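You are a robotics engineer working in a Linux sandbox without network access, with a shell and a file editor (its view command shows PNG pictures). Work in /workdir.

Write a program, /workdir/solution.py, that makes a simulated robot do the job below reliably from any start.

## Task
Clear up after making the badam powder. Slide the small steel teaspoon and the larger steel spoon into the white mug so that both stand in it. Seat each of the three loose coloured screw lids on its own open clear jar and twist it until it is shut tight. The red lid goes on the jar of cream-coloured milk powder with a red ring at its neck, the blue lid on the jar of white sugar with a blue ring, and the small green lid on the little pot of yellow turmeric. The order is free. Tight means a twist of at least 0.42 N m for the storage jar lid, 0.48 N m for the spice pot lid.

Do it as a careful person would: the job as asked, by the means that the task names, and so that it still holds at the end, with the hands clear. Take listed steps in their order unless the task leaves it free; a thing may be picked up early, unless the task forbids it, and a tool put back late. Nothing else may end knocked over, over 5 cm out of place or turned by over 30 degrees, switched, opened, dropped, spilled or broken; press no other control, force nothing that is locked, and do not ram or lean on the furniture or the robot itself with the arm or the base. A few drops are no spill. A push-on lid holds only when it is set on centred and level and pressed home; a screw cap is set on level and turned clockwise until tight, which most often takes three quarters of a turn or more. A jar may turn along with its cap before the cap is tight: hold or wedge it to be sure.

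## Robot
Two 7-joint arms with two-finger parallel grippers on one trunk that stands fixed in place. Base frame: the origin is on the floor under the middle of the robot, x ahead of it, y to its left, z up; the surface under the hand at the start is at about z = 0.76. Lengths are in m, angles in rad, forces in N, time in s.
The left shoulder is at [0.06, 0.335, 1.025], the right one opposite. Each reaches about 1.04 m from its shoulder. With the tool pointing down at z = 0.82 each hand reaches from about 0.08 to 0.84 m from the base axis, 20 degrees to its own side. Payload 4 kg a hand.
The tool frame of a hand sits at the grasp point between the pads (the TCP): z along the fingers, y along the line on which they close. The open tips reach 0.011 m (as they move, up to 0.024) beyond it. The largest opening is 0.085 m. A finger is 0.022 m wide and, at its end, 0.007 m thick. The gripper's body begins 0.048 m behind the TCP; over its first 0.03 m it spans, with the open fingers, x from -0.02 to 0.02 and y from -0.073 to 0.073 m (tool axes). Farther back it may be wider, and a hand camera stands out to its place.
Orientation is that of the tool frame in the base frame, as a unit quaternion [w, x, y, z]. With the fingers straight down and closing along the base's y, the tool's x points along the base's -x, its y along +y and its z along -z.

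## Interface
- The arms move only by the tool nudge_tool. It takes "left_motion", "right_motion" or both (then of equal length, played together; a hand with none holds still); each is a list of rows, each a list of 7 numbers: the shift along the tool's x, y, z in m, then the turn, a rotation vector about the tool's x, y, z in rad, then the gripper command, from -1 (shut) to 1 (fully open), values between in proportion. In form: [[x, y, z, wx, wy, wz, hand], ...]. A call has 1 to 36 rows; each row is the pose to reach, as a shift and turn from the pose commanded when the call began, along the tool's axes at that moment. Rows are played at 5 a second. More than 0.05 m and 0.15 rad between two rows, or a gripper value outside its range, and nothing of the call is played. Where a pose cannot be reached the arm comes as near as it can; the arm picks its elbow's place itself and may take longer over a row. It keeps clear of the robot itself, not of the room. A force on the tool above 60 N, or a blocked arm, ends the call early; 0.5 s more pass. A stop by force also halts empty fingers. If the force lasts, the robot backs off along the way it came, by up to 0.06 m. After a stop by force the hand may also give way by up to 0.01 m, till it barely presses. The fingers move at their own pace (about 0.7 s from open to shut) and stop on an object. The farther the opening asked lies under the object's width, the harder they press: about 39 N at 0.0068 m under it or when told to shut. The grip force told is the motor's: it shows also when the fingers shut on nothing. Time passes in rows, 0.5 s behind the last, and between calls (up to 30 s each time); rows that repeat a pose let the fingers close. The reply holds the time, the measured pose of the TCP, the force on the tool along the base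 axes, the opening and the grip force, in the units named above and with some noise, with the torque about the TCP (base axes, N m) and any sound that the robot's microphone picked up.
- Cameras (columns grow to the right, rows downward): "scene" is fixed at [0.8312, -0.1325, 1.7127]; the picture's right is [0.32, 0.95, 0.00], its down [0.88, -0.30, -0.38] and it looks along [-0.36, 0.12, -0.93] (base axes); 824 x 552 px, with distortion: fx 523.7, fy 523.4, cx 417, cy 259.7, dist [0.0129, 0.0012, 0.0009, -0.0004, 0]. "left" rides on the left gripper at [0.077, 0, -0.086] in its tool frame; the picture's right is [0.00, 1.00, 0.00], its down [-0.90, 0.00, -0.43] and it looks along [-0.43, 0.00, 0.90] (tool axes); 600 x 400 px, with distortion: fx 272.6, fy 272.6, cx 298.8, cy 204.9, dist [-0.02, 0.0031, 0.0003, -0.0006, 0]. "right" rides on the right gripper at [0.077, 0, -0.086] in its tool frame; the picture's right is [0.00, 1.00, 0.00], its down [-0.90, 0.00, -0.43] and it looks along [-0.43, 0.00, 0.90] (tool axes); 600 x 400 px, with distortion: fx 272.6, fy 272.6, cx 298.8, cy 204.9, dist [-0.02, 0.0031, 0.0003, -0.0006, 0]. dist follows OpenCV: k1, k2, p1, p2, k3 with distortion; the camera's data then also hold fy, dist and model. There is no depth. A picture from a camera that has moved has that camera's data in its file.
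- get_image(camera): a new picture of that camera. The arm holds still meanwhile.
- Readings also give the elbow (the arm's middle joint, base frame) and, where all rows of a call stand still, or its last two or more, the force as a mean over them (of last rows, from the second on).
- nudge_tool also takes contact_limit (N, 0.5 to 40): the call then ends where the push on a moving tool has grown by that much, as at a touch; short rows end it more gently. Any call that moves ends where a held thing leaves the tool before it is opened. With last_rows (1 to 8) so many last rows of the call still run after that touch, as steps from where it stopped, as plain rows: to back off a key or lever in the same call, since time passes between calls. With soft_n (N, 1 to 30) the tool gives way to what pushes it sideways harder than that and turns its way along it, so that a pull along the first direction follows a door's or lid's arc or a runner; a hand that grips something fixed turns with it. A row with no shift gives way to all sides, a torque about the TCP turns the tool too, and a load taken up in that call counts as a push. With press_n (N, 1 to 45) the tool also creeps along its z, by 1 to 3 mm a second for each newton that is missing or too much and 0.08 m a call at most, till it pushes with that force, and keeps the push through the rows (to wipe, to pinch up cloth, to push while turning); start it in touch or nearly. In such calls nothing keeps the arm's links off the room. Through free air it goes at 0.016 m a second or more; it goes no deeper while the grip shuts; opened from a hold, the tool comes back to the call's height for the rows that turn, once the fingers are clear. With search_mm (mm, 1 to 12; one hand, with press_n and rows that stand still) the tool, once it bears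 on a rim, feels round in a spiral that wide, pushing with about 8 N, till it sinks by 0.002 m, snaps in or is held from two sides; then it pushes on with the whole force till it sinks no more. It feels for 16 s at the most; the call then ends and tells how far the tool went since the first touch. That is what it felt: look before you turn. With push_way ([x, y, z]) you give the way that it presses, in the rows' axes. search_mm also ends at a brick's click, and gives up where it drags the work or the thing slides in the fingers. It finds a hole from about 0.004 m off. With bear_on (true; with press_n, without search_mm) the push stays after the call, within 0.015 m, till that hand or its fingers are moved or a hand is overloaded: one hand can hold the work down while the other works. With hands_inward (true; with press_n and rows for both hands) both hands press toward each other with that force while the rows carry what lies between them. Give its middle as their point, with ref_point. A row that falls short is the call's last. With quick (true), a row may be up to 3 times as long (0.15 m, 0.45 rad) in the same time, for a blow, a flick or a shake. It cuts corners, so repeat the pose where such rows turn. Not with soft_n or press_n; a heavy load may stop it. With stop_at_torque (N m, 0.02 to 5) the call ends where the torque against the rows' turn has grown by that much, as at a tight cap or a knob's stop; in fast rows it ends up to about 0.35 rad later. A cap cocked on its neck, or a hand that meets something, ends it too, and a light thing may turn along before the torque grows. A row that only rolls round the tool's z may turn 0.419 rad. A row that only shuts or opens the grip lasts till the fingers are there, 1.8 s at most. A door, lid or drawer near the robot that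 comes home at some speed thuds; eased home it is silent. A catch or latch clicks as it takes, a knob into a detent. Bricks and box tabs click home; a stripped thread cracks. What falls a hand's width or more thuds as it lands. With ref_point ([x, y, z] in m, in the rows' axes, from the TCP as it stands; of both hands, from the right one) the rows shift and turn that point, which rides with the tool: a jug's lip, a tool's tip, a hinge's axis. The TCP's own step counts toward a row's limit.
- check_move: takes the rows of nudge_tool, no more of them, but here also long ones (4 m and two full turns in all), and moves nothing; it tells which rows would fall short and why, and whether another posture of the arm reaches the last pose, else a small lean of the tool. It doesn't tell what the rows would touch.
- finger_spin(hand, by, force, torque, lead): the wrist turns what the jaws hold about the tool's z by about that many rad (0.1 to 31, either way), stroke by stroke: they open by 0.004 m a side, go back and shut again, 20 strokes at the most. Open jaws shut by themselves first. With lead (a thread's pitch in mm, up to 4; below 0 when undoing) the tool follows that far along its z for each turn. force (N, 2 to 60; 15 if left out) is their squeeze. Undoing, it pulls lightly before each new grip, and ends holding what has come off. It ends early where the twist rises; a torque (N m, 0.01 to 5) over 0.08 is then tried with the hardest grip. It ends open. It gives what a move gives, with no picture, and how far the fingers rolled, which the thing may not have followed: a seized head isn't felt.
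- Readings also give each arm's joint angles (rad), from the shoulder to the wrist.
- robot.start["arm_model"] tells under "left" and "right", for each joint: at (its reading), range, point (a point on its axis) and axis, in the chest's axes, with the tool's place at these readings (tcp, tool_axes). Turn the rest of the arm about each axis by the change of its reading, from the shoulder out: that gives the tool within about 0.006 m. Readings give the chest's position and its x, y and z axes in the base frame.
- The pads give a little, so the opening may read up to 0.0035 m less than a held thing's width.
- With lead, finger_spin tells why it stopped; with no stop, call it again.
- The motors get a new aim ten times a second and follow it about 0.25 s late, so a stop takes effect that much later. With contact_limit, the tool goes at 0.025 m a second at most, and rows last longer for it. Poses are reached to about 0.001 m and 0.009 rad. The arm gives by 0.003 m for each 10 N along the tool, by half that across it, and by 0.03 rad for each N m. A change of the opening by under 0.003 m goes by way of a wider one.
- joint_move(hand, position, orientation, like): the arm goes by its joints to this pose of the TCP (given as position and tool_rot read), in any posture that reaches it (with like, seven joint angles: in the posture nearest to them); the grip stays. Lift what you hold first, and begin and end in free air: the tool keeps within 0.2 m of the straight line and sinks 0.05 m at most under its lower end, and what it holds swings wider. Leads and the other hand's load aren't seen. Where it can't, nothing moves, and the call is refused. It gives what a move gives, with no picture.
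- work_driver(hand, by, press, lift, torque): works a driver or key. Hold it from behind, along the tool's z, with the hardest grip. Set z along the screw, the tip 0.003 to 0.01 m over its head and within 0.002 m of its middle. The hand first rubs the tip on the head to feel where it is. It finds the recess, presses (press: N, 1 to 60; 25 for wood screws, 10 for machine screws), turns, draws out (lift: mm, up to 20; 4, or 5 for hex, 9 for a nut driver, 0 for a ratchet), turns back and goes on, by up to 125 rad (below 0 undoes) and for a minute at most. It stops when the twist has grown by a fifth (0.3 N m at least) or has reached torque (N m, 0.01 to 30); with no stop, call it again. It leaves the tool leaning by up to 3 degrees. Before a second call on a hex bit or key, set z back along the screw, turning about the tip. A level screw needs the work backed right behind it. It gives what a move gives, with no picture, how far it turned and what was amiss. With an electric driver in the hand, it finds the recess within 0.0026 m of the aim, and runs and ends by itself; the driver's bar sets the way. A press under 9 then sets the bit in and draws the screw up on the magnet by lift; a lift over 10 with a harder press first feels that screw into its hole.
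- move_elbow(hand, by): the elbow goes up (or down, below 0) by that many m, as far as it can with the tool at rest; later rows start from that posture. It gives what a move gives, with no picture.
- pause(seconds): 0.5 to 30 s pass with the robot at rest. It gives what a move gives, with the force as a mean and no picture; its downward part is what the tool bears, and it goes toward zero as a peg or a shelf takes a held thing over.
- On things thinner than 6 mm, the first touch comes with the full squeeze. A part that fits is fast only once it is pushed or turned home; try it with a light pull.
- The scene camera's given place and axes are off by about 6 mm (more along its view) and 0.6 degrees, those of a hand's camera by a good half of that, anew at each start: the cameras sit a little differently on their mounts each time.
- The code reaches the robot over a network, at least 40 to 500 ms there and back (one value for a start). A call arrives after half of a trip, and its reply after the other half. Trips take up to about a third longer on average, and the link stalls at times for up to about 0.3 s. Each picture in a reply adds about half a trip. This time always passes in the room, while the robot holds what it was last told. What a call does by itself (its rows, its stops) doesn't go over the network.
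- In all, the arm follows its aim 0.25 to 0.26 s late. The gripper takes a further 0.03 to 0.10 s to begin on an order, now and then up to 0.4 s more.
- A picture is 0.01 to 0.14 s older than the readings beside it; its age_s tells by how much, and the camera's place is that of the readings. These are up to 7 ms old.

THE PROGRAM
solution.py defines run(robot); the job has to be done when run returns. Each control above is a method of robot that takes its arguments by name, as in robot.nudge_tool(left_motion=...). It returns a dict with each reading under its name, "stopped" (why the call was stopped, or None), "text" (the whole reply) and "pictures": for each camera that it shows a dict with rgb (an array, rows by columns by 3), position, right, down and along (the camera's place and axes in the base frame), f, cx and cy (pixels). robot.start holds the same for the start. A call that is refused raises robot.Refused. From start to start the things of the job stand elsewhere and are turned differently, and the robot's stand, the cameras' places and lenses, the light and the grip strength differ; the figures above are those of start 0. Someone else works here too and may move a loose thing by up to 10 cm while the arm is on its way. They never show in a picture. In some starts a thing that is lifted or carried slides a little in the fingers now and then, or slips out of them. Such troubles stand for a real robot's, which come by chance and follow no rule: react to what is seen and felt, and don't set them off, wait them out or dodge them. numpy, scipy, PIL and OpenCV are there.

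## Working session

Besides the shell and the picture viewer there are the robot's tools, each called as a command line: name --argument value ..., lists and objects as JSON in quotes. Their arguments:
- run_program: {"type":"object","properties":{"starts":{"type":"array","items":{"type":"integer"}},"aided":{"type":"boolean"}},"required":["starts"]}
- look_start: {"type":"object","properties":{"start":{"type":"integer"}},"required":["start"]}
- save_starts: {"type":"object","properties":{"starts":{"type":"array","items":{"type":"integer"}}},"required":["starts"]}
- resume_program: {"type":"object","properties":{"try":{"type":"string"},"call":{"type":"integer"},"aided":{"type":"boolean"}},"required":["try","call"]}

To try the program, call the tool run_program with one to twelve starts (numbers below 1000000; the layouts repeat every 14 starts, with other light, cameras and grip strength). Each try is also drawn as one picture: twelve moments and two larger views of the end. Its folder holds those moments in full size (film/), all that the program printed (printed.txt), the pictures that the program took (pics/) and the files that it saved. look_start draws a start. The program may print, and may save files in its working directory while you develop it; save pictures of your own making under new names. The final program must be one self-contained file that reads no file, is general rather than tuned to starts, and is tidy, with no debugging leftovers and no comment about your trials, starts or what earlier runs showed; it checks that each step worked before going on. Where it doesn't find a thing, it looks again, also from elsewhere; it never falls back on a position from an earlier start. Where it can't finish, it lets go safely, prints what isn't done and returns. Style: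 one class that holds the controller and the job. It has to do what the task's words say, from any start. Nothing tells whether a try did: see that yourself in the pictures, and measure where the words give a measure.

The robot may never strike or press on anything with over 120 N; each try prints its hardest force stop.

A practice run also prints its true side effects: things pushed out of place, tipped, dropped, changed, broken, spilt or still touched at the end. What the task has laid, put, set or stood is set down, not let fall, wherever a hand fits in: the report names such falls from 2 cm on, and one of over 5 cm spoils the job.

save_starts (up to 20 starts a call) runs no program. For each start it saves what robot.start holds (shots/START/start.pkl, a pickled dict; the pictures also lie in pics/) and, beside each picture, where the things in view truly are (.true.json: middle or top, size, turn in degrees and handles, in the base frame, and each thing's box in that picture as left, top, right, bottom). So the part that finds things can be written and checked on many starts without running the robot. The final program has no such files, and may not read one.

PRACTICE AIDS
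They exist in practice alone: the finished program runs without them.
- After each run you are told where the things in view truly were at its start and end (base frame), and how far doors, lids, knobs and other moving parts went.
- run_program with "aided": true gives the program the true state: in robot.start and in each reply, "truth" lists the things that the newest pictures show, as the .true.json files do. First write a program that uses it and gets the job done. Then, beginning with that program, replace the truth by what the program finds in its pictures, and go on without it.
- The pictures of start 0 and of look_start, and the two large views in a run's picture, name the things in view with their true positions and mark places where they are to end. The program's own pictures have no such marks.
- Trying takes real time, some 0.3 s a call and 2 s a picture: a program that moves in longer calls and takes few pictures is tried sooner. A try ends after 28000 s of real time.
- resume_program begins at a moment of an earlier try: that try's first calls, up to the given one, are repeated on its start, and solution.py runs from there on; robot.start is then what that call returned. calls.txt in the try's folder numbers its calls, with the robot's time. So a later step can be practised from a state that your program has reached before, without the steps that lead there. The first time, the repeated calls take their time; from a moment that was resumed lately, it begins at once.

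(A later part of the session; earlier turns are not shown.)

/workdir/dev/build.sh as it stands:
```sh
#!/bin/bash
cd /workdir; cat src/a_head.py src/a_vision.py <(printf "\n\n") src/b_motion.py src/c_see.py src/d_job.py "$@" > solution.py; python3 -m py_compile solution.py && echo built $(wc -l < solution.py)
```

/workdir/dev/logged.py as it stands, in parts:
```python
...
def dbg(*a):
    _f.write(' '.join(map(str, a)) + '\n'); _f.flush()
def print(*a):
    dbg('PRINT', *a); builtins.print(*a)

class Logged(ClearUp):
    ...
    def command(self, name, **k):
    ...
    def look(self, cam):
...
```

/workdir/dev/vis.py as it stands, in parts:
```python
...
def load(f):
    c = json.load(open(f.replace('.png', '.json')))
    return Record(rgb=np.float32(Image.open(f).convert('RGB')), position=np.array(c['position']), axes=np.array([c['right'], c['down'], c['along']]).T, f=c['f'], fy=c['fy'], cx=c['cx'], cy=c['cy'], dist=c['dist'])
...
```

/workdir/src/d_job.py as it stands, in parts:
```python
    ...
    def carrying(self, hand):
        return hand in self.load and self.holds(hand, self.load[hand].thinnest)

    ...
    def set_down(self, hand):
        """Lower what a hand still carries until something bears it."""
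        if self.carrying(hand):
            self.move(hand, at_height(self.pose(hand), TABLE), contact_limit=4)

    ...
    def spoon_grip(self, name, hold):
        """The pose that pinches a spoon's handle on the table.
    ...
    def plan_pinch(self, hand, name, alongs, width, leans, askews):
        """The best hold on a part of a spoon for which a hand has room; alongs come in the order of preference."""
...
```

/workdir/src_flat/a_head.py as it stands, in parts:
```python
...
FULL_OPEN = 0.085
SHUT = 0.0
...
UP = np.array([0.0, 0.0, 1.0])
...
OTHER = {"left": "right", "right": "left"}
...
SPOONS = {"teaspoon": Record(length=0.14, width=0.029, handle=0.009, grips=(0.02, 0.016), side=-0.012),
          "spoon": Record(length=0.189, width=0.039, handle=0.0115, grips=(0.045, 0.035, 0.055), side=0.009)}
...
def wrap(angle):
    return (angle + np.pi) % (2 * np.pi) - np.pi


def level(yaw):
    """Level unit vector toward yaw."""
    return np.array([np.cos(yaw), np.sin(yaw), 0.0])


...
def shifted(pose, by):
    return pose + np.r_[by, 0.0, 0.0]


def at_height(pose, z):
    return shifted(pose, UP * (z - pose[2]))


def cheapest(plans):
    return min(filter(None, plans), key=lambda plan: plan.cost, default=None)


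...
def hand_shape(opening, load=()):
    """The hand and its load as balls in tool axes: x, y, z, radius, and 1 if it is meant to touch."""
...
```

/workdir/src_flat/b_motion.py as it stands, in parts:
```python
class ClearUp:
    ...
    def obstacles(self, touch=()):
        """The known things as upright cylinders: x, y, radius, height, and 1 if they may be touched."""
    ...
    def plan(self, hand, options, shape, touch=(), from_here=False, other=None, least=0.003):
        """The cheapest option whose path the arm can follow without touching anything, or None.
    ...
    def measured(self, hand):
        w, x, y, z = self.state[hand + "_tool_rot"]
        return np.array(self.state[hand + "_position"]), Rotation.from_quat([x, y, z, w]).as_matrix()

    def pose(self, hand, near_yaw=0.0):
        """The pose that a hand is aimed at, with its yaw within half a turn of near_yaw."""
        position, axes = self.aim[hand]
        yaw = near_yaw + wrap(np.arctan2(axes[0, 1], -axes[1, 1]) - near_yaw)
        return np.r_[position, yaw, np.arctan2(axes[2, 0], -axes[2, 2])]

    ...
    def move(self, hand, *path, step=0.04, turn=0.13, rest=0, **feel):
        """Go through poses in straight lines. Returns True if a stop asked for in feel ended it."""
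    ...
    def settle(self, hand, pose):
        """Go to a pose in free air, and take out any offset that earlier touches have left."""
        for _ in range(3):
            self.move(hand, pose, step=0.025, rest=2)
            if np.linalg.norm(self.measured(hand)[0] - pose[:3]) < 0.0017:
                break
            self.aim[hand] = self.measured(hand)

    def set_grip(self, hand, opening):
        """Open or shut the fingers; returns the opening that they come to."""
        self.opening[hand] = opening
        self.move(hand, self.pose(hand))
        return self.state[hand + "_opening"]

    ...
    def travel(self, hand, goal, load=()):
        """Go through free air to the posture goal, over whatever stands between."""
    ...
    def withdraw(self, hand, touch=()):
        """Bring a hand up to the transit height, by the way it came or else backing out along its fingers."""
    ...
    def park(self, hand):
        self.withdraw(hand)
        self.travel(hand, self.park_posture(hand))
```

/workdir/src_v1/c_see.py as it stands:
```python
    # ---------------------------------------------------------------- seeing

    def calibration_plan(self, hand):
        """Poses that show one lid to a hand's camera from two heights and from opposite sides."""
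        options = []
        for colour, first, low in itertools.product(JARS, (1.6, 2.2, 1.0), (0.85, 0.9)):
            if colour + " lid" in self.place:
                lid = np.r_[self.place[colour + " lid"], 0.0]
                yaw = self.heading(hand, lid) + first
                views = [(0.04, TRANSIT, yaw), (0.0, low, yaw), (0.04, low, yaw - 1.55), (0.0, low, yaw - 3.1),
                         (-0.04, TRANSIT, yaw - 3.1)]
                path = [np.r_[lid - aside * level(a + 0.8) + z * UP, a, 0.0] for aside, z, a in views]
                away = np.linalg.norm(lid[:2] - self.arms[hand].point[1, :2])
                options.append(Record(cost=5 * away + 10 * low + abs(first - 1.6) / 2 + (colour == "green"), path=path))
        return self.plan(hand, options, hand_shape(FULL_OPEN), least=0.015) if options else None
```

View /tmp/a.png

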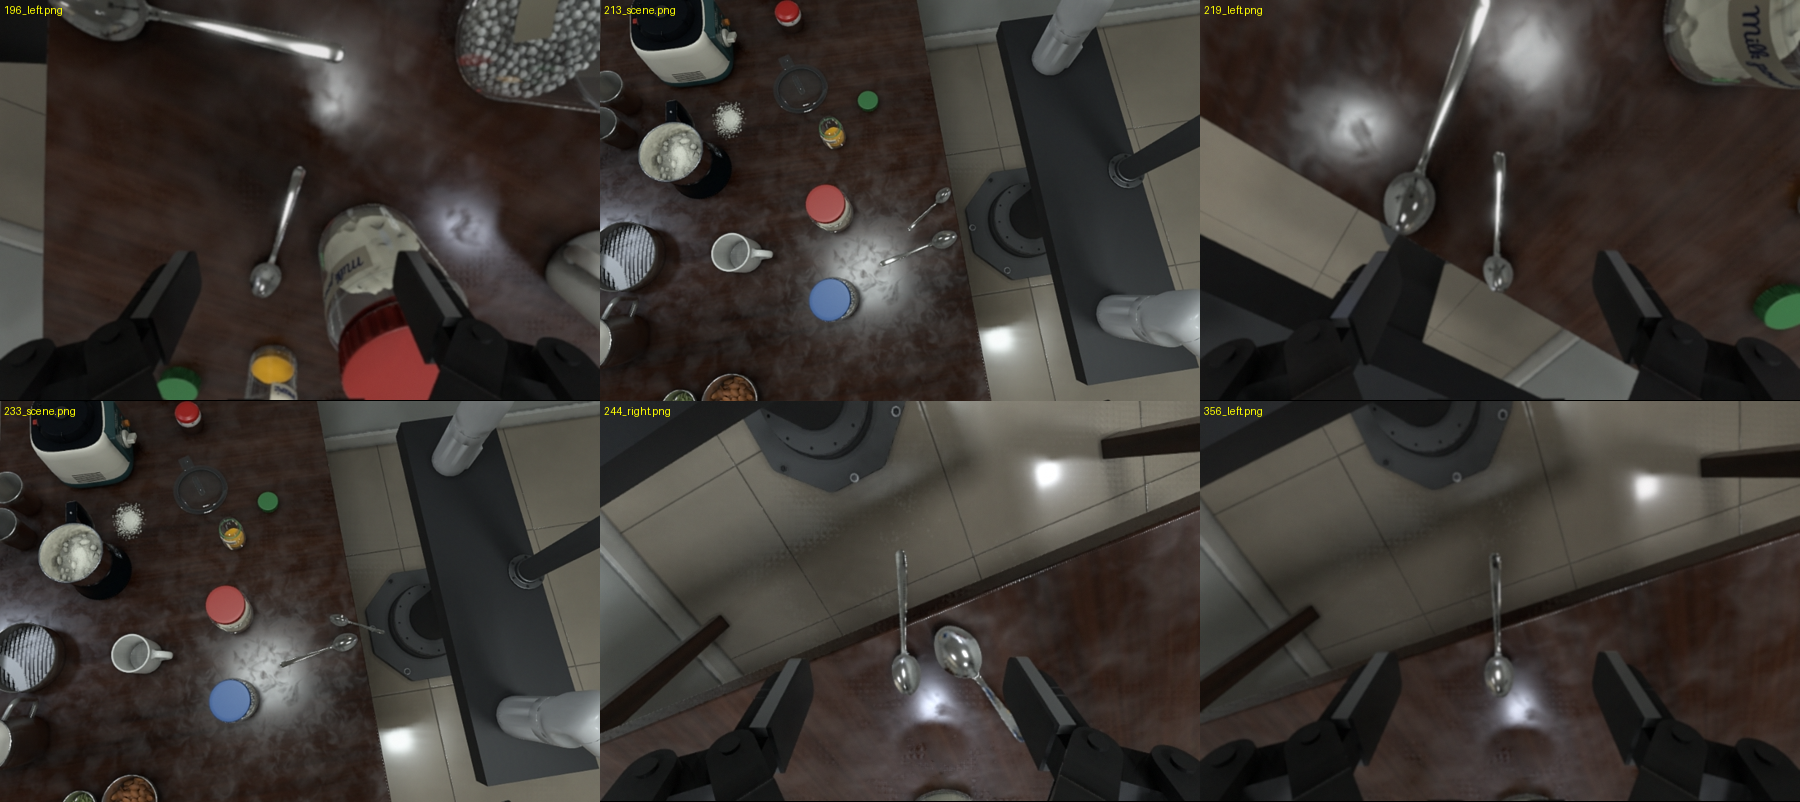

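View /tmp/b.png

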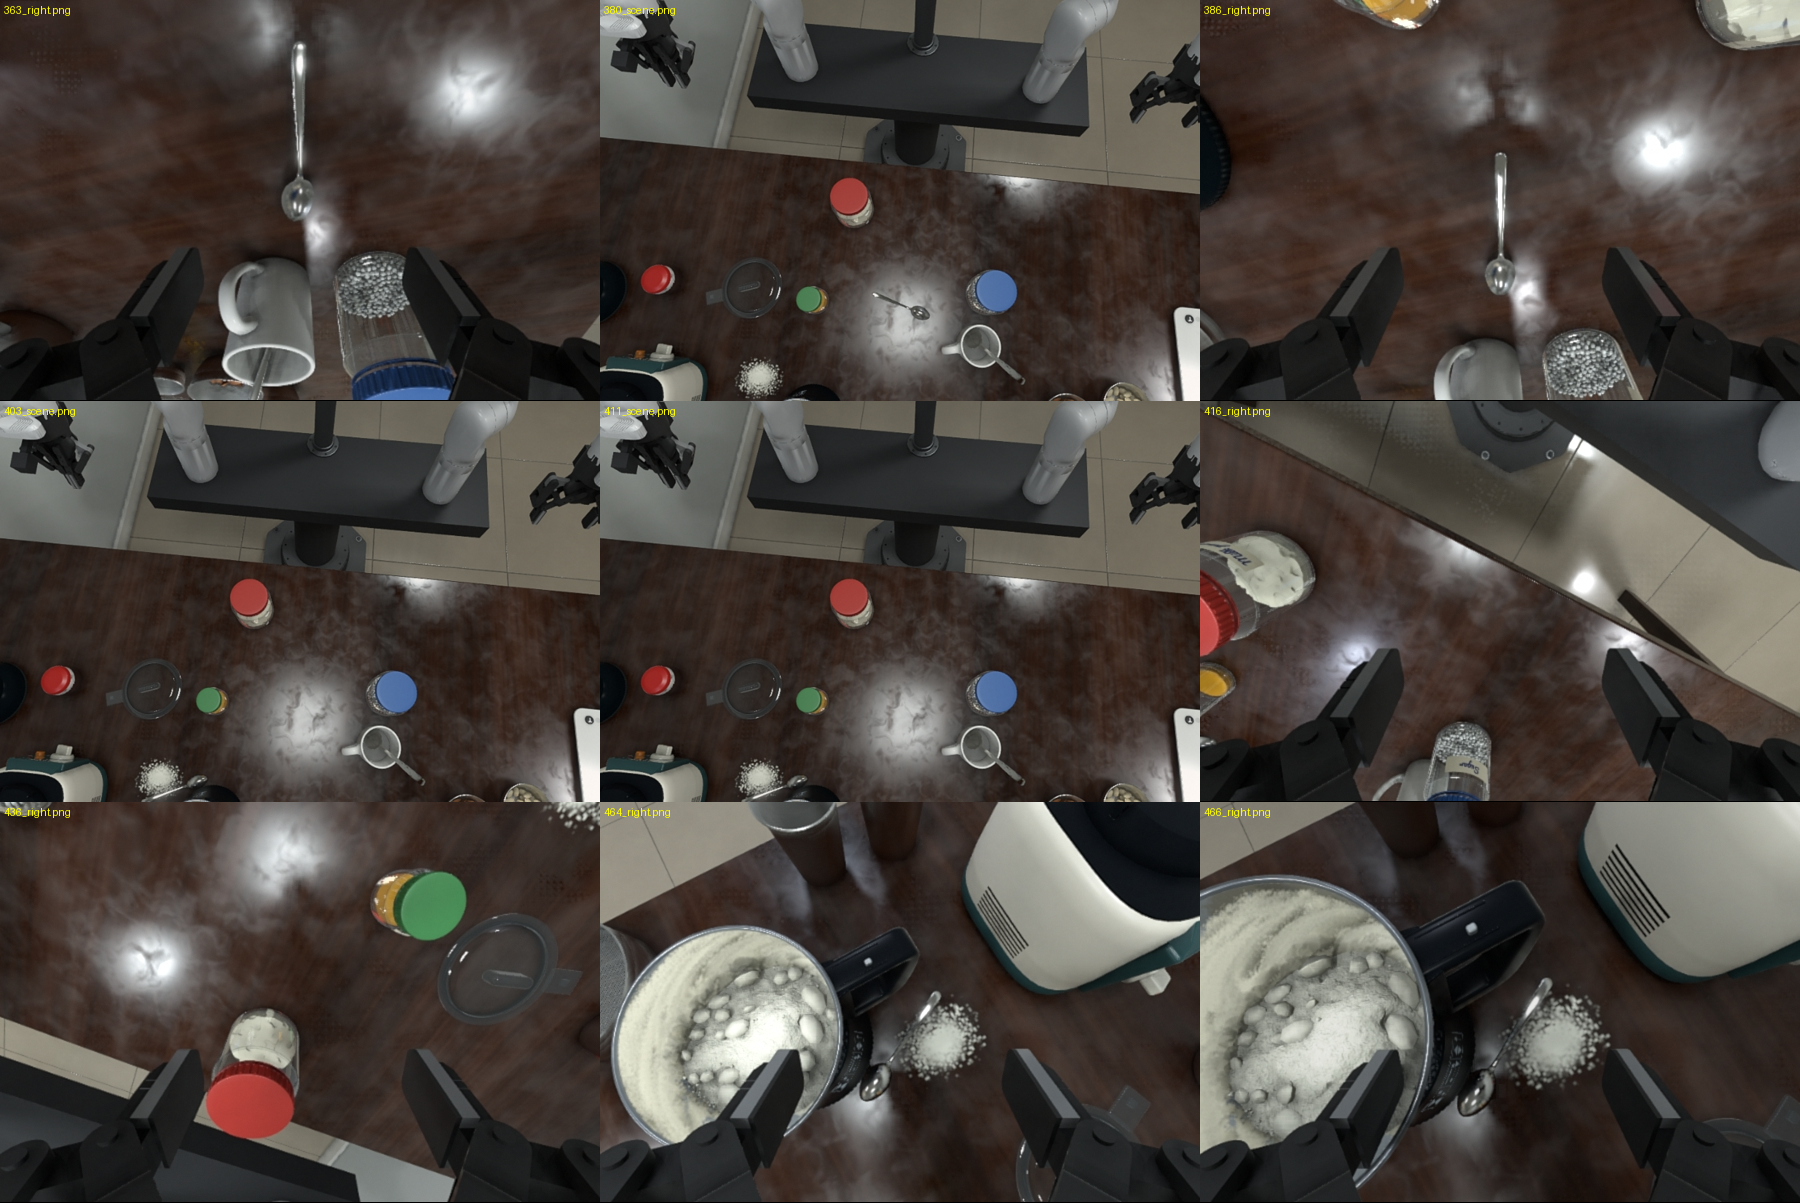

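```bash
cd /workdir; diff src_flat/d_job.py src/d_job.py; cat dev/spoontrack.py; python3 - <<'E'
import json,glob
for f in sorted(glob.glob('/workdir/shots/0/**/*scene*.true.json',recursive=True))[:1]:
    d=json.load(open(f)); 
    for t in (d if isinstance(d,list) else d.get('things',d)):
        print(t)
E
ls runs/*/log.pkl | wc -l
```

```text
27a28,31
>     def well_inside(self):
>         """How far ahead the nearest lid first lay: from there on, a thing is safe from the table's near edge."""
>         return min(place[0] for place in self.bare.values())
> 
160,161c164,165
<                                                            (0.5, 0.58), (0, -0.08, 0.08, -0.16, 0.16)):
<             spot = np.array([ahead, lid[1] + aside, TABLE + height])
---
>                                                            (0, 0.08), (0, -0.08, 0.08, -0.16, 0.16)):
>             spot = np.array([self.well_inside() + ahead, lid[1] + aside, TABLE + height])
481,483c485,489
<     def straddle(self, name, hold, grip):
<         """Feel the fingertips down onto the table on both sides of a spoon, and ease them shut till they touch it."""
<         hand = hold.hand
---
>     def take_spoon(self, name, make_plan):
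>         """Feel the fingertips down onto the table on both sides of a spoon, ease them shut and lift it."""
>         hold = self.reach_for(name, make_plan, hover=0.11)
>         hand, grip = hold.hand, self.spoon_grip(name, hold)
>         self.tried.add((name, hold.along, abs(hold.lean)))
492c498
<         for spare in (0.008, 0.003, -0.001):
---
>         for spare in (0.008, 0.003, -0.001, -0.005):
495,518c501
< 
<     def flatten(self, hold, grip):
<         """Press a straddled handle flat with the shut fingertips; pinched aslant, it would twist out of them."""
<         hand, above = hold.hand, shifted(grip, UP * 0.02)
<         self.set_grip(hand, hold.opening)
<         self.move(hand, above, step=0.01)
<         self.set_grip(hand, 0.002)
<         self.move(hand, shifted(grip, -UP * 0.004), contact_limit=3)
<         self.move(hand, shifted(self.pose(hand), UP * 0.004), step=0.002)
<         self.move(hand, above, step=0.01)
< 
<     def take_spoon(self, name, make_plan):
<         """Pinch a spoon where it lies and lift it. Returns the hold."""
<         hold = self.reach_for(name, make_plan, hover=0.11)
<         hand, grip = hold.hand, self.spoon_grip(name, hold)
<         self.tried.add((name, hold.along, abs(hold.lean)))
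<         self.straddle(name, hold, grip)
<         if not hold.lean and hold.width == SPOONS[name].handle:
<             grip[:2] = self.measured(hand)[0][:2]
<             self.flatten(hold, grip)
<             self.straddle(name, hold, grip)
<         for opening in (hold.width - 0.005, SHUT):
<             with suppress(RuntimeError):
<                 self.set_grip(hand, opening)
---
>         self.set_grip(hand, SHUT)
531c514
<         inward = level(0.0) * max(0.0, min(place[0] for place in self.bare.values()) - load.origin[0])
---
>         inward = level(0.0) * max(0.0, self.well_inside() - load.origin[0])
"""Where each scene picture of a try shows the spoons. usage: spoontrack.py RUN_DIR..."""
import glob, json, sys, numpy as np
from PIL import Image
import importlib.util
from multiprocessing import Pool
spec = importlib.util.spec_from_file_location('s', '/workdir/runs/040_start200/solution.py'); s = importlib.util.module_from_spec(spec); spec.loader.exec_module(s)
def view(f):
    j = json.load(open(f[:-3] + 'json')); rgb = np.array(Image.open(f).convert('RGB'))
    return s.Record(rgb=np.float32(rgb / s.colour_cast(rgb)), position=np.array(j['position']), axes=np.array([j[a] for a in ('right', 'down', 'along')]).T, f=j['f'], fy=j.get('fy', j['f']), cx=j['cx'], cy=j['cy'], dist=j.get('dist', np.zeros(5)))
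def one(d):
    out = ['== ' + d]; last = None
    for f in sorted(glob.glob(f'/workdir/runs/{d}/pics/*scene.png'))[4:]:
        v = view(f); t = ''
        for n, sp in s.SPOONS.items():
            sc, p = s.match_spoon(v, sp.length, np.array([0.58, 0.08]), 0.3, 0.002, np.arange(120) * np.pi / 60)
            t += f'  {n} {p[0]:.3f} {p[1]:.3f} {np.degrees(p[2]):.0f} ({sc:.2f})' if sc > 0.42 else f'  {n} -'
        out.append(f.split('/')[-1][:3] + t)
    return '\n'.join(out)
if __name__ == '__main__':
    with Pool(2) as p: print('\n'.join(p.map(one, sys.argv[1:])))
{'name': 'teaspoon', 'centre': [0.587, -0.018, 0.767], 'size': [0.14, 0.029, 0.014], 'yaw': -85.0, 'tilt': 0, 'foot_top_z': [0.76, 0.774], 'handles': [[0.585, 0.001, 0.767]], 'box': [397, 297, 465, 330]}
{'name': 'mug', 'top': [0.878, 0.071, 0.767], 'size': [0.051, 0.051], 'yaw': 170.0}
{'name': 'spoon', 'centre': [0.484, 0.117, 0.769], 'size': [0.189, 0.039, 0.018], 'yaw': -168.0, 'tilt': 0, 'foot_top_z': [0.76, 0.778], 'handles': [[0.51, 0.123, 0.768]], 'box': [451, 205, 508, 284]}
{'name': 'storage jar', 'centre': [0.67, 0.0, 0.821], 'size': [0.09, 0.09, 0.123], 'yaw': -90.0, 'tilt': 0, 'foot_top_z': [0.76, 0.883], 'box': [431, 314, 487, 377]}
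{'name': 'storage jar', 'centre': [0.68, 0.2, 0.821], 'size': [0.09, 0.09, 0.123], 'yaw': -90.0, 'tilt': 0, 'foot_top_z': [0.76, 0.883], 'box': [535, 283, 600, 346]}
{'name': 'spice pot', 'centre': [0.645, -0.185, 0.804], 'size': [0.056, 0.056, 0.088], 'yaw': 155.0, 'tilt': 0, 'foot_top_z': [0.76, 0.848], 'box': [335, 349, 370, 387]}
{'name': 'storage jar lid', 'centre': [0.5, -0.12, 0.767], 'size': [0.082, 0.081, 0.015], 'yaw': -90.0, 'tilt': 0, 'foot_top_z': [0.76, 0.775], 'box': [344, 266, 388, 309]}
{'name': 'spice pot lid', 'centre': [0.55, -0.27, 0.767], 'size': [0.05, 0.05, 0.015], 'yaw': -90.0, 'tilt': 0, 'foot_top_z': [0.76, 0.775], 'box': [281, 323, 310, 351]}
{'name': 'storage jar lid', 'centre': [0.53, 0.3, 0.767], 'size': [0.082, 0.081, 0.015], 'yaw': -90.0, 'tilt': 0, 'foot_top_z': [0.76, 0.775], 'box': [552, 217, 595, 257]}
{'name': 'big grinder jar lid', 'centre': [0.721, -0.346, 0.78], 'size': [0.17, 0.136, 0.04], 'yaw': -70.0, 'tilt': 0, 'foot_top_z': [0.76, 0.8], 'handles': [[0.715, -0.33, 0.789]], 'box': [227, 397, 323, 485]}
{'name': 'mug', 'centre': [0.86, 0.074, 0.807], 'size': [0.116, 0.078, 0.095], 'yaw': 170.0, 'tilt': 0, 'foot_top_z': [0.76, 0.855], 'handles': [[0.808, 0.083, 0.815]], 'box': [516, 404, 577, 481]}
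90
```

```bash
cd /workdir; cat > /tmp/pinch.py <<'E'
import glob,re,sys
for f in sorted(glob.glob('runs/0[23]*/dbg.txt')+glob.glob('runs/04*/dbg.txt')):
    L=open(f).read().split('\n'); name=None; plan=''
    i=0
    while i<len(L):
        l=L[i]
        if l.startswith('=== spoon'): name=l.split()[-1]
        elif l.startswith('=== jar') or l.startswith('--- shift'): name=None
        if name and l.startswith('     plan') and 'along' in l:
            al=re.search(r"'along': [a-z.0-9]*\(?([0-9.]+)",l); along=re.findall(r"'along': (?:np.float64\()?([0-9.]+)",l)[0]; lean=re.findall(r"'lean': (?:np.float64\()?([-0-9.]+)",l)[0]
            seq=[]; j=i+1; out='?'
            while j<len(L) and not L[j].startswith(('===','PRINT','     plan','--- laid')):
                m=re.search(r"^\[(\d+)\] ([\d.]+) (\w+) .* o=([\d.]+) g=([\d.]+).*\| %s \[.*?\] y\S+ t(\d+)"%name,L[j])
                if m: seq.append((int(m[1]),float(m[2]),m[3][0],float(m[4]),float(m[5]),int(m[6]),'left the tool' in L[j]))
                j+=1
            out=L[j][:50] if j<len(L) else ''
            if seq:
                k=next((k for k,s in enumerate(seq) if s[4]>5),0)
                print(f.split('/')[1],seq[0][0],name,along,lean,'t0',seq[0][5],' '.join(f"{s[2]}{s[3]*1000:.1f}/t{s[5]}{'!' if s[6] else ''}" for s in seq[max(0,k-1):k+7]),'=>',out)
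        i+=1
E
python3 /tmp/pinch.py > /tmp/pinch.txt; wc -l /tmp/pinch.txt; awk '{print $3,$7}' /tmp/pinch.txt | sort | uniq -c | sort -k2,2 -k3n; awk '$7>=5' /tmp/pinch.txt | cut -c1-220
```

```text
172 /tmp/pinch.txt
     66 spoon 0
      5 spoon 4
      7 spoon 14
      4 spoon 17
     60 teaspoon 0
      4 teaspoon 5
      8 teaspoon 13
      8 teaspoon 18
     10 teaspoon 176
022_start12 200 teaspoon 0.02 0.0 t0 18 n12.0/t18 n9.5/t18 n9.5/t18 n9.5/t18 n9.5/t18 n9.5/t18 j9.5/t49 n9.5/t68 => === DONE teaspoon
022_start13 275 teaspoon 0.02 0.0 t0 176 n9.3/t176 n8.8/t176 n8.8/t176 n8.8/t176 n0.0/t176! => PRINT Setback: the left hand stopped short: stoppe
022_start13 296 teaspoon 0.02 0.0 t0 176 n11.9/t176 n9.1/t176 n8.8/t176 n8.8/t176 n8.8/t176 n8.8/t176 j8.8/t131 n8.8/t104 => === DONE teaspoon
022_start14 191 teaspoon 0.02 0.0 t0 5 n12.0/t5 n9.3/t5 n9.3/t5 n9.3/t5 n9.3/t5 n9.3/t5 j9.3/t46 n9.3/t73 => === DONE teaspoon
022_start5 269 spoon 0.045 0.0 t0 14 n11.6/t14 n11.6/t15 n11.6/t15 n2.7/t86 n2.7/t86 j2.7/t94 n2.7/t98 n2.7/t97 => === DONE spoon
022_start6 377 spoon 0.035 0.0 t0 17 n14.8/t17 n11.9/t17 n11.6/t17 n11.6/t17 n11.6/t17 n11.6/t17 j2.9/t98 n2.9/t99 => === DONE spoon
023_start101 206 spoon 0.045 0.0 t0 17 n11.1/t17 n11.1/t17 n11.1/t17 n11.1/t17 n11.1/t17 j2.7/t98 n2.7/t99 n2.7/t99 => === DONE spoon
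023_start103 208 spoon 0.045 0.0 t0 17 n11.4/t17 n11.4/t17 n11.4/t17 n11.4/t17 n11.4/t17 j11.4/t50 n11.4/t75 n10.8/t74 => === DONE spoon
023_start104 145 teaspoon 0.02 0.0 t0 18 n9.1/t18 n9.1/t18 n9.1/t18 n9.1/t18 n9.1/t18 j9.1/t49 n8.8/t75 n1.3/t104 => === DONE teaspoon
023_start104 209 spoon 0.045 0.0 t0 14 n10.8/t14 n10.8/t14 n10.8/t14 n10.8/t14 n10.8/t14 j10.8/t49 n10.8/t75 n10.8/t75 => === DONE spoon
023_start110 192 teaspoon 0.02 0.0 t0 18 n9.3/t18 n9.3/t18 n9.3/t19 n2.5/t84 n2.5/t85 j2.5/t92 n2.5/t95 n2.5/t95 => === DONE teaspoon
025_start104 258 teaspoon 0.02 0.0 t0 176 n9.4/t176 n8.7/t176 n8.7/t176 n8.7/t176 n8.7/t174 j8.7/t129 n8.7/t99 n8.7/t100 => === DONE teaspoon
025_start108 178 teaspoon 0.02 0.0 t0 13 n12.5/t13 n9.2/t17 n9.2/t17 n9.2/t17 n9.2/t17 n9.2/t17 j9.2/t49 n9.2/t75 => === DONE teaspoon
025_start112 135 teaspoon 0.02 0.0 t0 13 n12.5/t13 n8.9/t14 n8.9/t15 n8.9/t15 n8.9/t17 n0.7/t176! => PRINT Setback: the left hand stopped short: stoppe
025_start112 287 teaspoon 0.02 -0.15 t0 176 n9.2/t176 n9.2/t176 n9.2/t176 n9.2/t176 n32.3/t176 n32.3/t176 j32.3/t176 n85.0/t176 =>      plan {'cost': np.float64(0.088), 'along': np.
025_start112 304 teaspoon 0.02 0.0 t0 176 n14.4/t176 n8.9/t176 n8.9/t176 n8.9/t176 n8.9/t176 n8.9/t176 j8.9/t131 n8.9/t104 => === DONE teaspoon
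025_start113 273 spoon 0.045 0.0 t0 14 n11.2/t13 n11.2/t14 n11.2/t14 n11.2/t14 n2.7/t90 j2.7/t97 n2.7/t99 n2.7/t100 => PRINT Setback: the spoon does not go into the mug.
025_start113 314 spoon 0.045 0.0 t0 14 n11.4/t13 n11.4/t13 n11.4/t14 n11.4/t14 n11.4/t14 j11.4/t49 n11.4/t74 n11.4/t74 => === DONE spoon
025_start117 201 spoon 0.045 0.0 t0 17 n35.5/t17 n35.5/t17 n35.5/t17 n19.2/t17 n12.7/t18 n10.7/t26 n4.2/t79! => PRINT Setback: the left hand stopped short: stoppe
025_start117 272 teaspoon 0.02 0.0 t0 13 n12.1/t13 n9.3/t17 n9.3/t17 n9.3/t17 n9.3/t20 n8.8/t21 j0.0/t176! => PRINT Setback: the right arm stopped on its way: s
025_start117 316 teaspoon 0.02 0.0 t0 176 n10.6/t176 n8.6/t176 n8.6/t176 n8.6/t176 n8.6/t177 n8.6/t176 j8.6/t127 n8.6/t100 => === DONE teaspoon
026_start113 217 spoon 0.045 0.0 t0 14 n11.1/t13 n11.1/t14 n11.1/t14 n11.1/t14 n11.1/t14 j2.7/t97 => PRINT Setback: the spoon has turned in the fingers
026_start123 187 teaspoon 0.02 0.0 t0 13 n11.6/t5 n9.4/t5 n9.4/t5 n9.4/t5 n9.4/t5 n9.4/t5 j9.4/t46 n9.4/t73 => === DONE teaspoon
026_start126 174 teaspoon 0.02 0.0 t0 13 n11.6/t13 n8.6/t15 n3.7/t86 n3.7/t86 n3.7/t86 n32.3/t13 n32.3/t13 j32.3/t13 =>      plan {'cost': np.float64(0.088), 'along': np.
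026_start126 196 teaspoon 0.02 0.0 t0 13 n11.3/t13 n8.9/t17 n8.9/t17 n3.2/t86 => PRINT Setback: the teaspoon has turned in the fing
026_start126 300 teaspoon 0.02 0.0 t0 18 n9.3/t18 n9.3/t19 n9.3/t19 n2.6/t90 => PRINT Setback: the teaspoon has turned in the fing
026_start126 343 teaspoon 0.02 0.0 t0 5 n9.3/t4 n9.3/t5 n9.3/t5 n9.3/t5 n0.1/t1! => PRINT Setback: the right hand stopped short: stopp
026_start126 410 spoon 0.055 0.0 t0 14 n10.8/t13 n10.8/t13 n10.8/t13 n10.8/t13 n10.8/t13 j10.8/t48 => PRINT Setback: the mug is not to be seen where it 
026_start126 455 teaspoon 0.02 0.0 t0 5 n18.6/t4 n9.2/t5 n9.2/t5 n9.2/t5 n9.2/t5 j9.2/t30 j8.8/t46 n8.8/t72 => PRINT Setback: the left hand stopped short: stoppe
026_start126 485 spoon 0.055 0.0 t0 14 n10.8/t14 n10.8/t14 n10.8/t14 n10.8/t14 n10.8/t14 j10.8/t49 => PRINT Setback: the mug is not to be seen where it 
027_start121 277 teaspoon 0.02 0.0 t0 176 n9.1/t177 n8.9/t176 n8.9/t176 n8.9/t176 n8.9/t176 j8.9/t131 n8.9/t111 n9.2/t118 => === DONE teaspoon
027_start126 185 teaspoon 0.02 0.0 t0 18 n11.0/t18 n9.0/t17 n9.0/t18 n9.0/t18 n0.0/t13! => PRINT Setback: the right hand stopped short: stopp
027_start126 285 teaspoon 0.02 0.0 t0 13 n11.6/t13 n9.5/t5 n9.5/t5 n9.5/t5 n9.5/t5 n9.5/t5 j0.0/t27! n19.7/t18 => PRINT Setback: the left arm stopped on its way: st
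027_start126 306 teaspoon 0.02 0.0 t0 18 n11.8/t18 n3.8/t59 n3.8/t59 n3.8/t59 n3.2/t80 n3.2/t88 j2.8/t95 n2.8/t99 => === DONE teaspoon
027_start133 299 teaspoon 0.02 0.0 t0 5 n9.1/t7 n9.1/t7 n9.1/t7 n9.1/t8 n9.1/t8 j0.2/t18! n19.9/t18 j19.9/t18 => PRINT Setback: the left arm stopped on its way: st
027_start133 321 teaspoon 0.02 0.0 t0 18 n12.3/t18 n9.0/t18 n9.0/t18 n9.0/t18 n8.8/t21 n8.8/t22 j0.4/t173! n19.9/t176 => PRINT Setback: the left arm stopped on its way: st
027_start133 346 teaspoon 0.032 0.0 t0 176 n8.9/t176 n8.9/t176 n8.9/t176 n8.9/t176 n8.9/t176 j8.9/t173 n8.9/t173 n8.9/t176 => --- laid [ 0. -2.] a0
027_start133 366 teaspoon 0.02 0.0 t0 176 n4.5/t176 n0.0/t176 n0.0/t176 => PRINT Setback: the fingers missed the teaspoon.
027_start133 388 teaspoon 0.02 0.0 t0 176 n9.2/t176 n8.8/t176 n8.8/t176 n8.8/t176 n8.8/t176 j8.8/t131 n8.8/t101 n8.8/t101 => === DONE teaspoon
027_start140 178 teaspoon 0.02 0.0 t0 18 n9.4/t17 n9.4/t18 n9.4/t18 n0.1/t13! => PRINT Setback: the right hand stopped short: stopp
027_start140 280 teaspoon 0.02 0.0 t0 13 n12.1/t13 n9.0/t14 n9.0/t16 n9.0/t16 n3.7/t86 n3.7/t86 j3.7/t90 n3.7/t93 => === DONE teaspoonTraceback (most recent call last):
  File "/tmp/pinch.py", line 10, in <module>
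    al=re.search(r"'along': [a-z.0-9]*\(?([0-9.]+)",l); along=re.findall(r"'along': (?:np.float64\()?([0-9.]+)",l)[0]; lean=re.findall(r"'lean': (?:np.float64\()?([-0-9.]+)",l)[0]
                                                                                                                            ~~~~~~~~~~~~~~~~~~~~~~~~~~~~~~~~~~~~~~~~~~~~~~~~~~~~^^^
IndexError: list index out of range
```

```bash
cd /workdir; cat > dev/exp_along.py <<'E'


def run(robot):
    c = Logged(robot); name = 'teaspoon'; sp = SPOONS[name]; rng = np.random.default_rng(int(1e4 * robot.start['left_position'][0]))
    def sync():
        for n, t in c.true.items():
            c.place[n] = np.r_[t['centre'][:2], np.radians(t['yaw'])] if n in SPOONS else np.array(t['centre'][:2])
    for h in OTHER: c.park(h)
    c.look('scene'); sync()
    things = c.obstacles([name]); things = things[things[:, 4] == 0]
    best = max(((np.min(cdist(np.array([x, y]) + np.linspace(-.07, .07, 5)[:, None] * level(a)[:2], things[:, :2]) - things[:, 2]), x, y, a)
                for x in np.arange(0.48, 0.6, 0.01) for y in np.arange(-0.2, 0.4, 0.01) for a in (np.pi / 2, -np.pi / 2)))
    spot = np.array(best[1:]); dbg('spot', best)
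    c.focus = [name]
    def raw(hand, rows, **k):
        g = 2 * c.opening[hand] / FULL_OPEN - 1
        s = c.command('nudge_tool', **{hand + '_motion': [list(map(float, r)) + [g] for r in rows]}, **k); c.aim[hand] = c.measured(hand); return s
    def pinch(along):
        sync()
        hold = cheapest(c.plan_pinch(h, name, [along], sp.handle, [0.0], (0.0, np.pi)) for h in ([cur[0]] if cur[0] else OTHER))
        if not hold: raise SystemError('no hold')
        hand = hold.hand; cur[0] = hand; grip = c.spoon_grip(name, hold)
        c.opening[hand] = hold.opening
        way = c.plan(hand, [Record(cost=0, path=[at_height(c.pose(hand, grip[3]), 0.83), at_height(grip, 0.83)])], hand_shape(0.03), from_here=True) if c.pose(hand)[2] < 0.9 else None
        if way: c.move(hand, *way.path)
        else:
            c.withdraw(hand); c.travel(hand, hold.q[0])
        sync(); grip = c.spoon_grip(name, hold); grip[:2] += rng.normal(0, 0.0007, 2)
        c.settle(hand, shifted(grip, UP * 0.02))
        c.move(hand, shifted(grip, -UP * 0.008), contact_limit=2)
        for spare in (0.008, 0.003, -0.001, -0.005):
            with suppress(RuntimeError): c.set_grip(hand, hold.width + spare)
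        c.set_grip(hand, SHUT)
        c.load[hand] = Record(thinnest=0.0015)
        return hand, hold, grip
    cur = [None]; k = int(rng.integers(4)); alongs = (0.02, 0.028, 0.035, 0.042); t0 = time.time(); trials = 0
    try:
        for it in range(60):
            tilt = c.true[name]['tilt']; hand = None
            try:
                if 12 <= tilt <= 20:
                    along = alongs[k % 4]; k += 1; trials += 1; res = 'DROP'; seq = []
                    hand, hold, grip = pinch(along)
                    try:
                        c.move(hand, shifted(c.pose(hand), UP * 0.015), step=0.006)
                        if not c.carrying(hand): res = 'MISS'; raise RuntimeError
                        seq.append((c.state[hand + '_opening'], c.true[name]['tilt']))
                        here = c.pose(hand, grip[3])
                        for _ in range(3):
                            c.move(hand, *[shifted(here, UP * z) for z in (0.04, 0.01) * 6], step=0.03, rest=10)
                            seq.append((c.state[hand + '_opening'], c.true[name]['tilt']))
                        t = c.true[name]; res = 'held' if c.carrying(hand) else 'DROP'
                        res += f" z{t['centre'][2] - c.measured(hand)[0][2]:.3f} {t['foot_top_z']}"
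                    except RuntimeError: pass
                    print('TRIAL', along, 't', tilt, res, seq)
                    c.set_down(hand)
                else:
                    hand, hold, grip = pinch(0.07)
                    c.move(hand, at_height(c.pose(hand), 0.82))
                    yaw = spot[2] + np.pi + hold.askew
                    opts = [Record(cost=abs(wrap(y - grip[3])), path=[np.r_[spot[:2], 0.82, grip[3] + wrap(y - grip[3]), 0.0]]) for y in (yaw, yaw + np.pi)]
                    way = c.plan(hand, opts, hand_shape(0.01), from_here=True)
                    if way: c.move(hand, *way.path)
                    roll = rng.choice([-1, 1]) * (rng.uniform(0.24, 0.36) if tilt < 90 else 0.9)
                    n = int(abs(roll) / 0.13) + 1; ax = c.aim[hand][1]
                    if tilt > 90: c.move(hand, shifted(c.pose(hand), UP * 0.06))
                    raw(hand, [[0, 0, 0, roll * (i + 1) / n, 0, 0] for i in range(n)])
                    if tilt < 90: raw(hand, [[*(-UP * d @ c.aim[hand][1]), 0, 0, 0] for d in (0.025, 0.05)], contact_limit=1.5)
                    c.opening[hand] = 0.02; c.load.pop(hand); raw(hand, [[0] * 6] * 3)
                    raw(hand, [[*(UP * 0.03 @ c.aim[hand][1]), -roll * (i + 1) / n, 0, 0] for i in range(n)] + [[*(UP * 0.03 @ c.aim[hand][1]), -roll, 0, 0]] * 2)
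                    dbg('prepared', roll, c.true[name]['tilt'])
            except RuntimeError as e:
                dbg('trouble', e)
            hand = cur[0]; c.load.pop(hand, None)
            with suppress(RuntimeError): c.set_grip(hand, 0.032)
            with suppress(RuntimeError): c.move(hand, at_height(c.pose(hand), 0.83), rest=2)
            if trials >= 16: break
    except SystemError as e:
        print('END', e)
E
cd dev; ./build.sh dev/logged.py dev/exp_along.py
```

```text
built 1718
```

run_program --starts '[0,2]' --aided true

```text
start 0: the program ran to its end; ended at 12 s after 3 calls; force stops 0; side effects: none; picture: runs/045_start0/film.png
truly, at the start (base frame, m): teaspoon middle [0.587, -0.018, 0.767], turned -85.0 degrees; mug top [0.878, 0.071, 0.767], turned 170.0 degrees; spoon middle [0.484, 0.117, 0.769], turned -168.0 degrees; storage jar middle [0.67, 0.0, 0.821], turned -90.0 degrees; storage jar middle [0.68, 0.2, 0.821], turned -90.0 degrees; spice pot middle [0.645, -0.185, 0.804], turned 155.0 degrees; storage jar lid middle [0.5, -0.12, 0.767], turned -90.0 degrees; spice pot lid middle [0.55, -0.27, 0.767], turned -90.0 degrees; storage jar lid middle [0.53, 0.3, 0.767], turned -90.0 degrees; big grinder jar lid middle [0.721, -0.346, 0.78], turned -70.0 degrees; mug middle [0.86, 0.074, 0.807], turned 170.0 degrees
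truly, at the end (base frame, m): teaspoon middle [0.587, -0.018, 0.767], turned -85.0 degrees; mug top [0.878, 0.071, 0.767], turned 170.0 degrees; spoon middle [0.484, 0.117, 0.769], turned -168.0 degrees; storage jar middle [0.67, 0.0, 0.821], turned -90.0 degrees; storage jar middle [0.68, 0.2, 0.821], turned -90.0 degrees; spice pot middle [0.645, -0.185, 0.804], turned 155.0 degrees; storage jar lid middle [0.53, 0.3, 0.767], turned -90.0 degrees; spice pot lid middle [0.55, -0.27, 0.767], turned -90.0 degrees
END no hold

start 2: the program ran to its end; ended at 822 s after 368 calls; force stops 0; side effects: none; picture: runs/045_start2/film.png
truly, at the start (base frame, m): teaspoon middle [0.386, -0.063, 0.767], turned -22.0 degrees; mug top [0.88, -0.057, 0.767], turned 21.0 degrees; spoon middle [0.43, 0.083, 0.769], turned 143.0 degrees; storage jar middle [0.62, -0.05, 0.821], turned -90.0 degrees; storage jar middle [0.63, 0.15, 0.821], turned -90.0 degrees; spice pot middle [0.676, -0.224, 0.804], turned -12.0 degrees; storage jar lid middle [0.45, -0.17, 0.767], turned -90.0 degrees; spice pot lid middle [0.5, -0.32, 0.767], turned -90.0 degrees; storage jar lid middle [0.48, 0.25, 0.767], turned -90.0 degrees; big grinder jar lid middle [0.671, -0.396, 0.78], turned -70.0 degrees
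truly, at the end (base frame, m): teaspoon middle [0.589, 0.392, 0.767], turned 95.0 degrees; mug top [0.88, -0.057, 0.767], turned 21.0 degrees; spoon middle [0.43, 0.083, 0.769], turned 143.0 degrees; storage jar middle [0.62, -0.05, 0.821], turned -90.0 degrees; storage jar middle [0.63, 0.15, 0.821], turned -90.0 degrees; spice pot middle [0.676, -0.224, 0.804], turned -12.0 degrees; storage jar lid middle [0.48, 0.25, 0.767], turned -90.0 degrees; cashew bowl middle [0.825, 0.44, 0.78], turned -90.0 degrees; kitchen scale tare button middle [0.634, 0.595, 0.779], slid to -0.0 (shut 0.0, open 0.002); almond bowl middle [0.865, 0.32, 0.783], turned -90.0 degrees; kitchen scale middle [0.72, 0.65, 0.769], turned -90.0 degrees; pistachio bowl middle [0.94, 0.42, 0.777], turned -90.0 degrees; spice pot lid middle [0.5, -0.32, 0.767], turned -90.0 degrees; cardamom bowl middle [0.975, 0.315, 0.774], turned -90.0 degrees; husk bowl middle [0.935, 0.525, 0.774], turned -90.0 degrees; storage jar lid middle [0.45, -0.17, 0.767], turned -90.0 degrees
truly, parts that move: kitchen scale tare button slides from 0 (shut) to 2 (open) mm: -0 at the start, -0 to -0 on the way, -0 at the end
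TRIAL 0.028 t 18 held z-0.017 [0.784, 0.799] [(0.0092, 1), (0.0092, 1), (0.0092, 1), (0.0092, 1)]
TRIAL 0.035 t 13 held z-0.018 [0.778, 0.809] [(0.0088, 13), (0.003, 87), (0.003, 87), (0.003, 87)]
TRIAL 0.042 t 13 held z-0.017 [0.779, 0.801] [(0.0079, 12), (0.0079, 12), (0.0079, 12), (0.0079, 12)]
TRIAL 0.02 t 13 held z-0.017 [0.77, 0.812] [(0.0037, 86), (0.0037, 86), (0.0037, 86), (0.0037, 86)]
TRIAL 0.028 t 13 DROP [(0.0088, 13), (0.0088, 14), (0.0088, 15)]
TRIAL 0.035 t 13 held z-0.017 [0.782, 0.804] [(0.0089, 14), (0.0089, 14), (0.0089, 14), (0.0089, 14)]
TRIAL 0.042 t 13 held z-0.017 [0.78, 0.802] [(0.0086, 13), (0.0086, 13), (0.0086, 14), (0.0086, 14)]
TRIAL 0.02 t 13 held z-0.018 [0.769, 0.811] [(0.0037, 88), (0.0037, 88), (0.0037, 88), (0.0037, 88)]
TRIAL 0.028 t 13 held z-0.020 [0.771, 0.805] [(0.0086, 14), (0.0026, 88), (0.0026, 88), (0.0026, 87)]
TRIAL 0.035 t 13 held z-0.017 [0.779, 0.802] [(0.0086, 14), (0.0086, 14), (0.0086, 14), (0.0086, 15)]
TRIAL 0.042 t 13 held z-0.017 [0.781, 0.803] [(0.0079, 13), (0.0079, 13), (0.0079, 13), (0.0079, 13)]
TRIAL 0.02 t 13 held z-0.018 [0.768, 0.81] [(0.0036, 89), (0.0036, 88), (0.0036, 88), (0.0036, 88)]
TRIAL 0.028 t 18 held z-0.018 [0.77, 0.81] [(0.0028, 93), (0.0028, 93), (0.0028, 92), (0.0028, 92)]
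TRIAL 0.035 t 18 held z-0.016 [0.773, 0.815] [(0.0028, 91), (0.0028, 91), (0.0028, 91), (0.0028, 91)]
TRIAL 0.042 t 18 held z-0.017 [0.778, 0.802] [(0.0082, 18), (0.0082, 19), (0.0082, 19), (0.0082, 19)]
TRIAL 0.02 t 18 held z-0.019 [0.776, 0.805] [(0.0093, 20), (0.0093, 21), (0.0088, 22), (0.0088, 22)]
```

```bash
cd /workdir; sed -i 's/alongs = (0.02, 0.028, 0.035, 0.042)/alongs = (0.02, 0.036, 0.042, 0.05)/; s/for y in np.arange(-0.2, 0.4, 0.01)/for y in np.arange(-0.2, 0.25, 0.01)/; s/trials >= 16/trials >= 20/; s/range(60)/range(70)/' dev/exp_along.py; cd dev; ./build.sh dev/logged.py dev/exp_along.py; grep prepared ../runs/045_start2/dbg.txt | tr '\n' ';'
```

```text
built 1718
prepared -0.323814208009219 18;prepared 0.3281864822440521 13;prepared -0.24052539178642343 13;prepared 0.9 176;prepared 0.9 176;prepared 0.9 0;prepared -0.31662288288607066 13;
```

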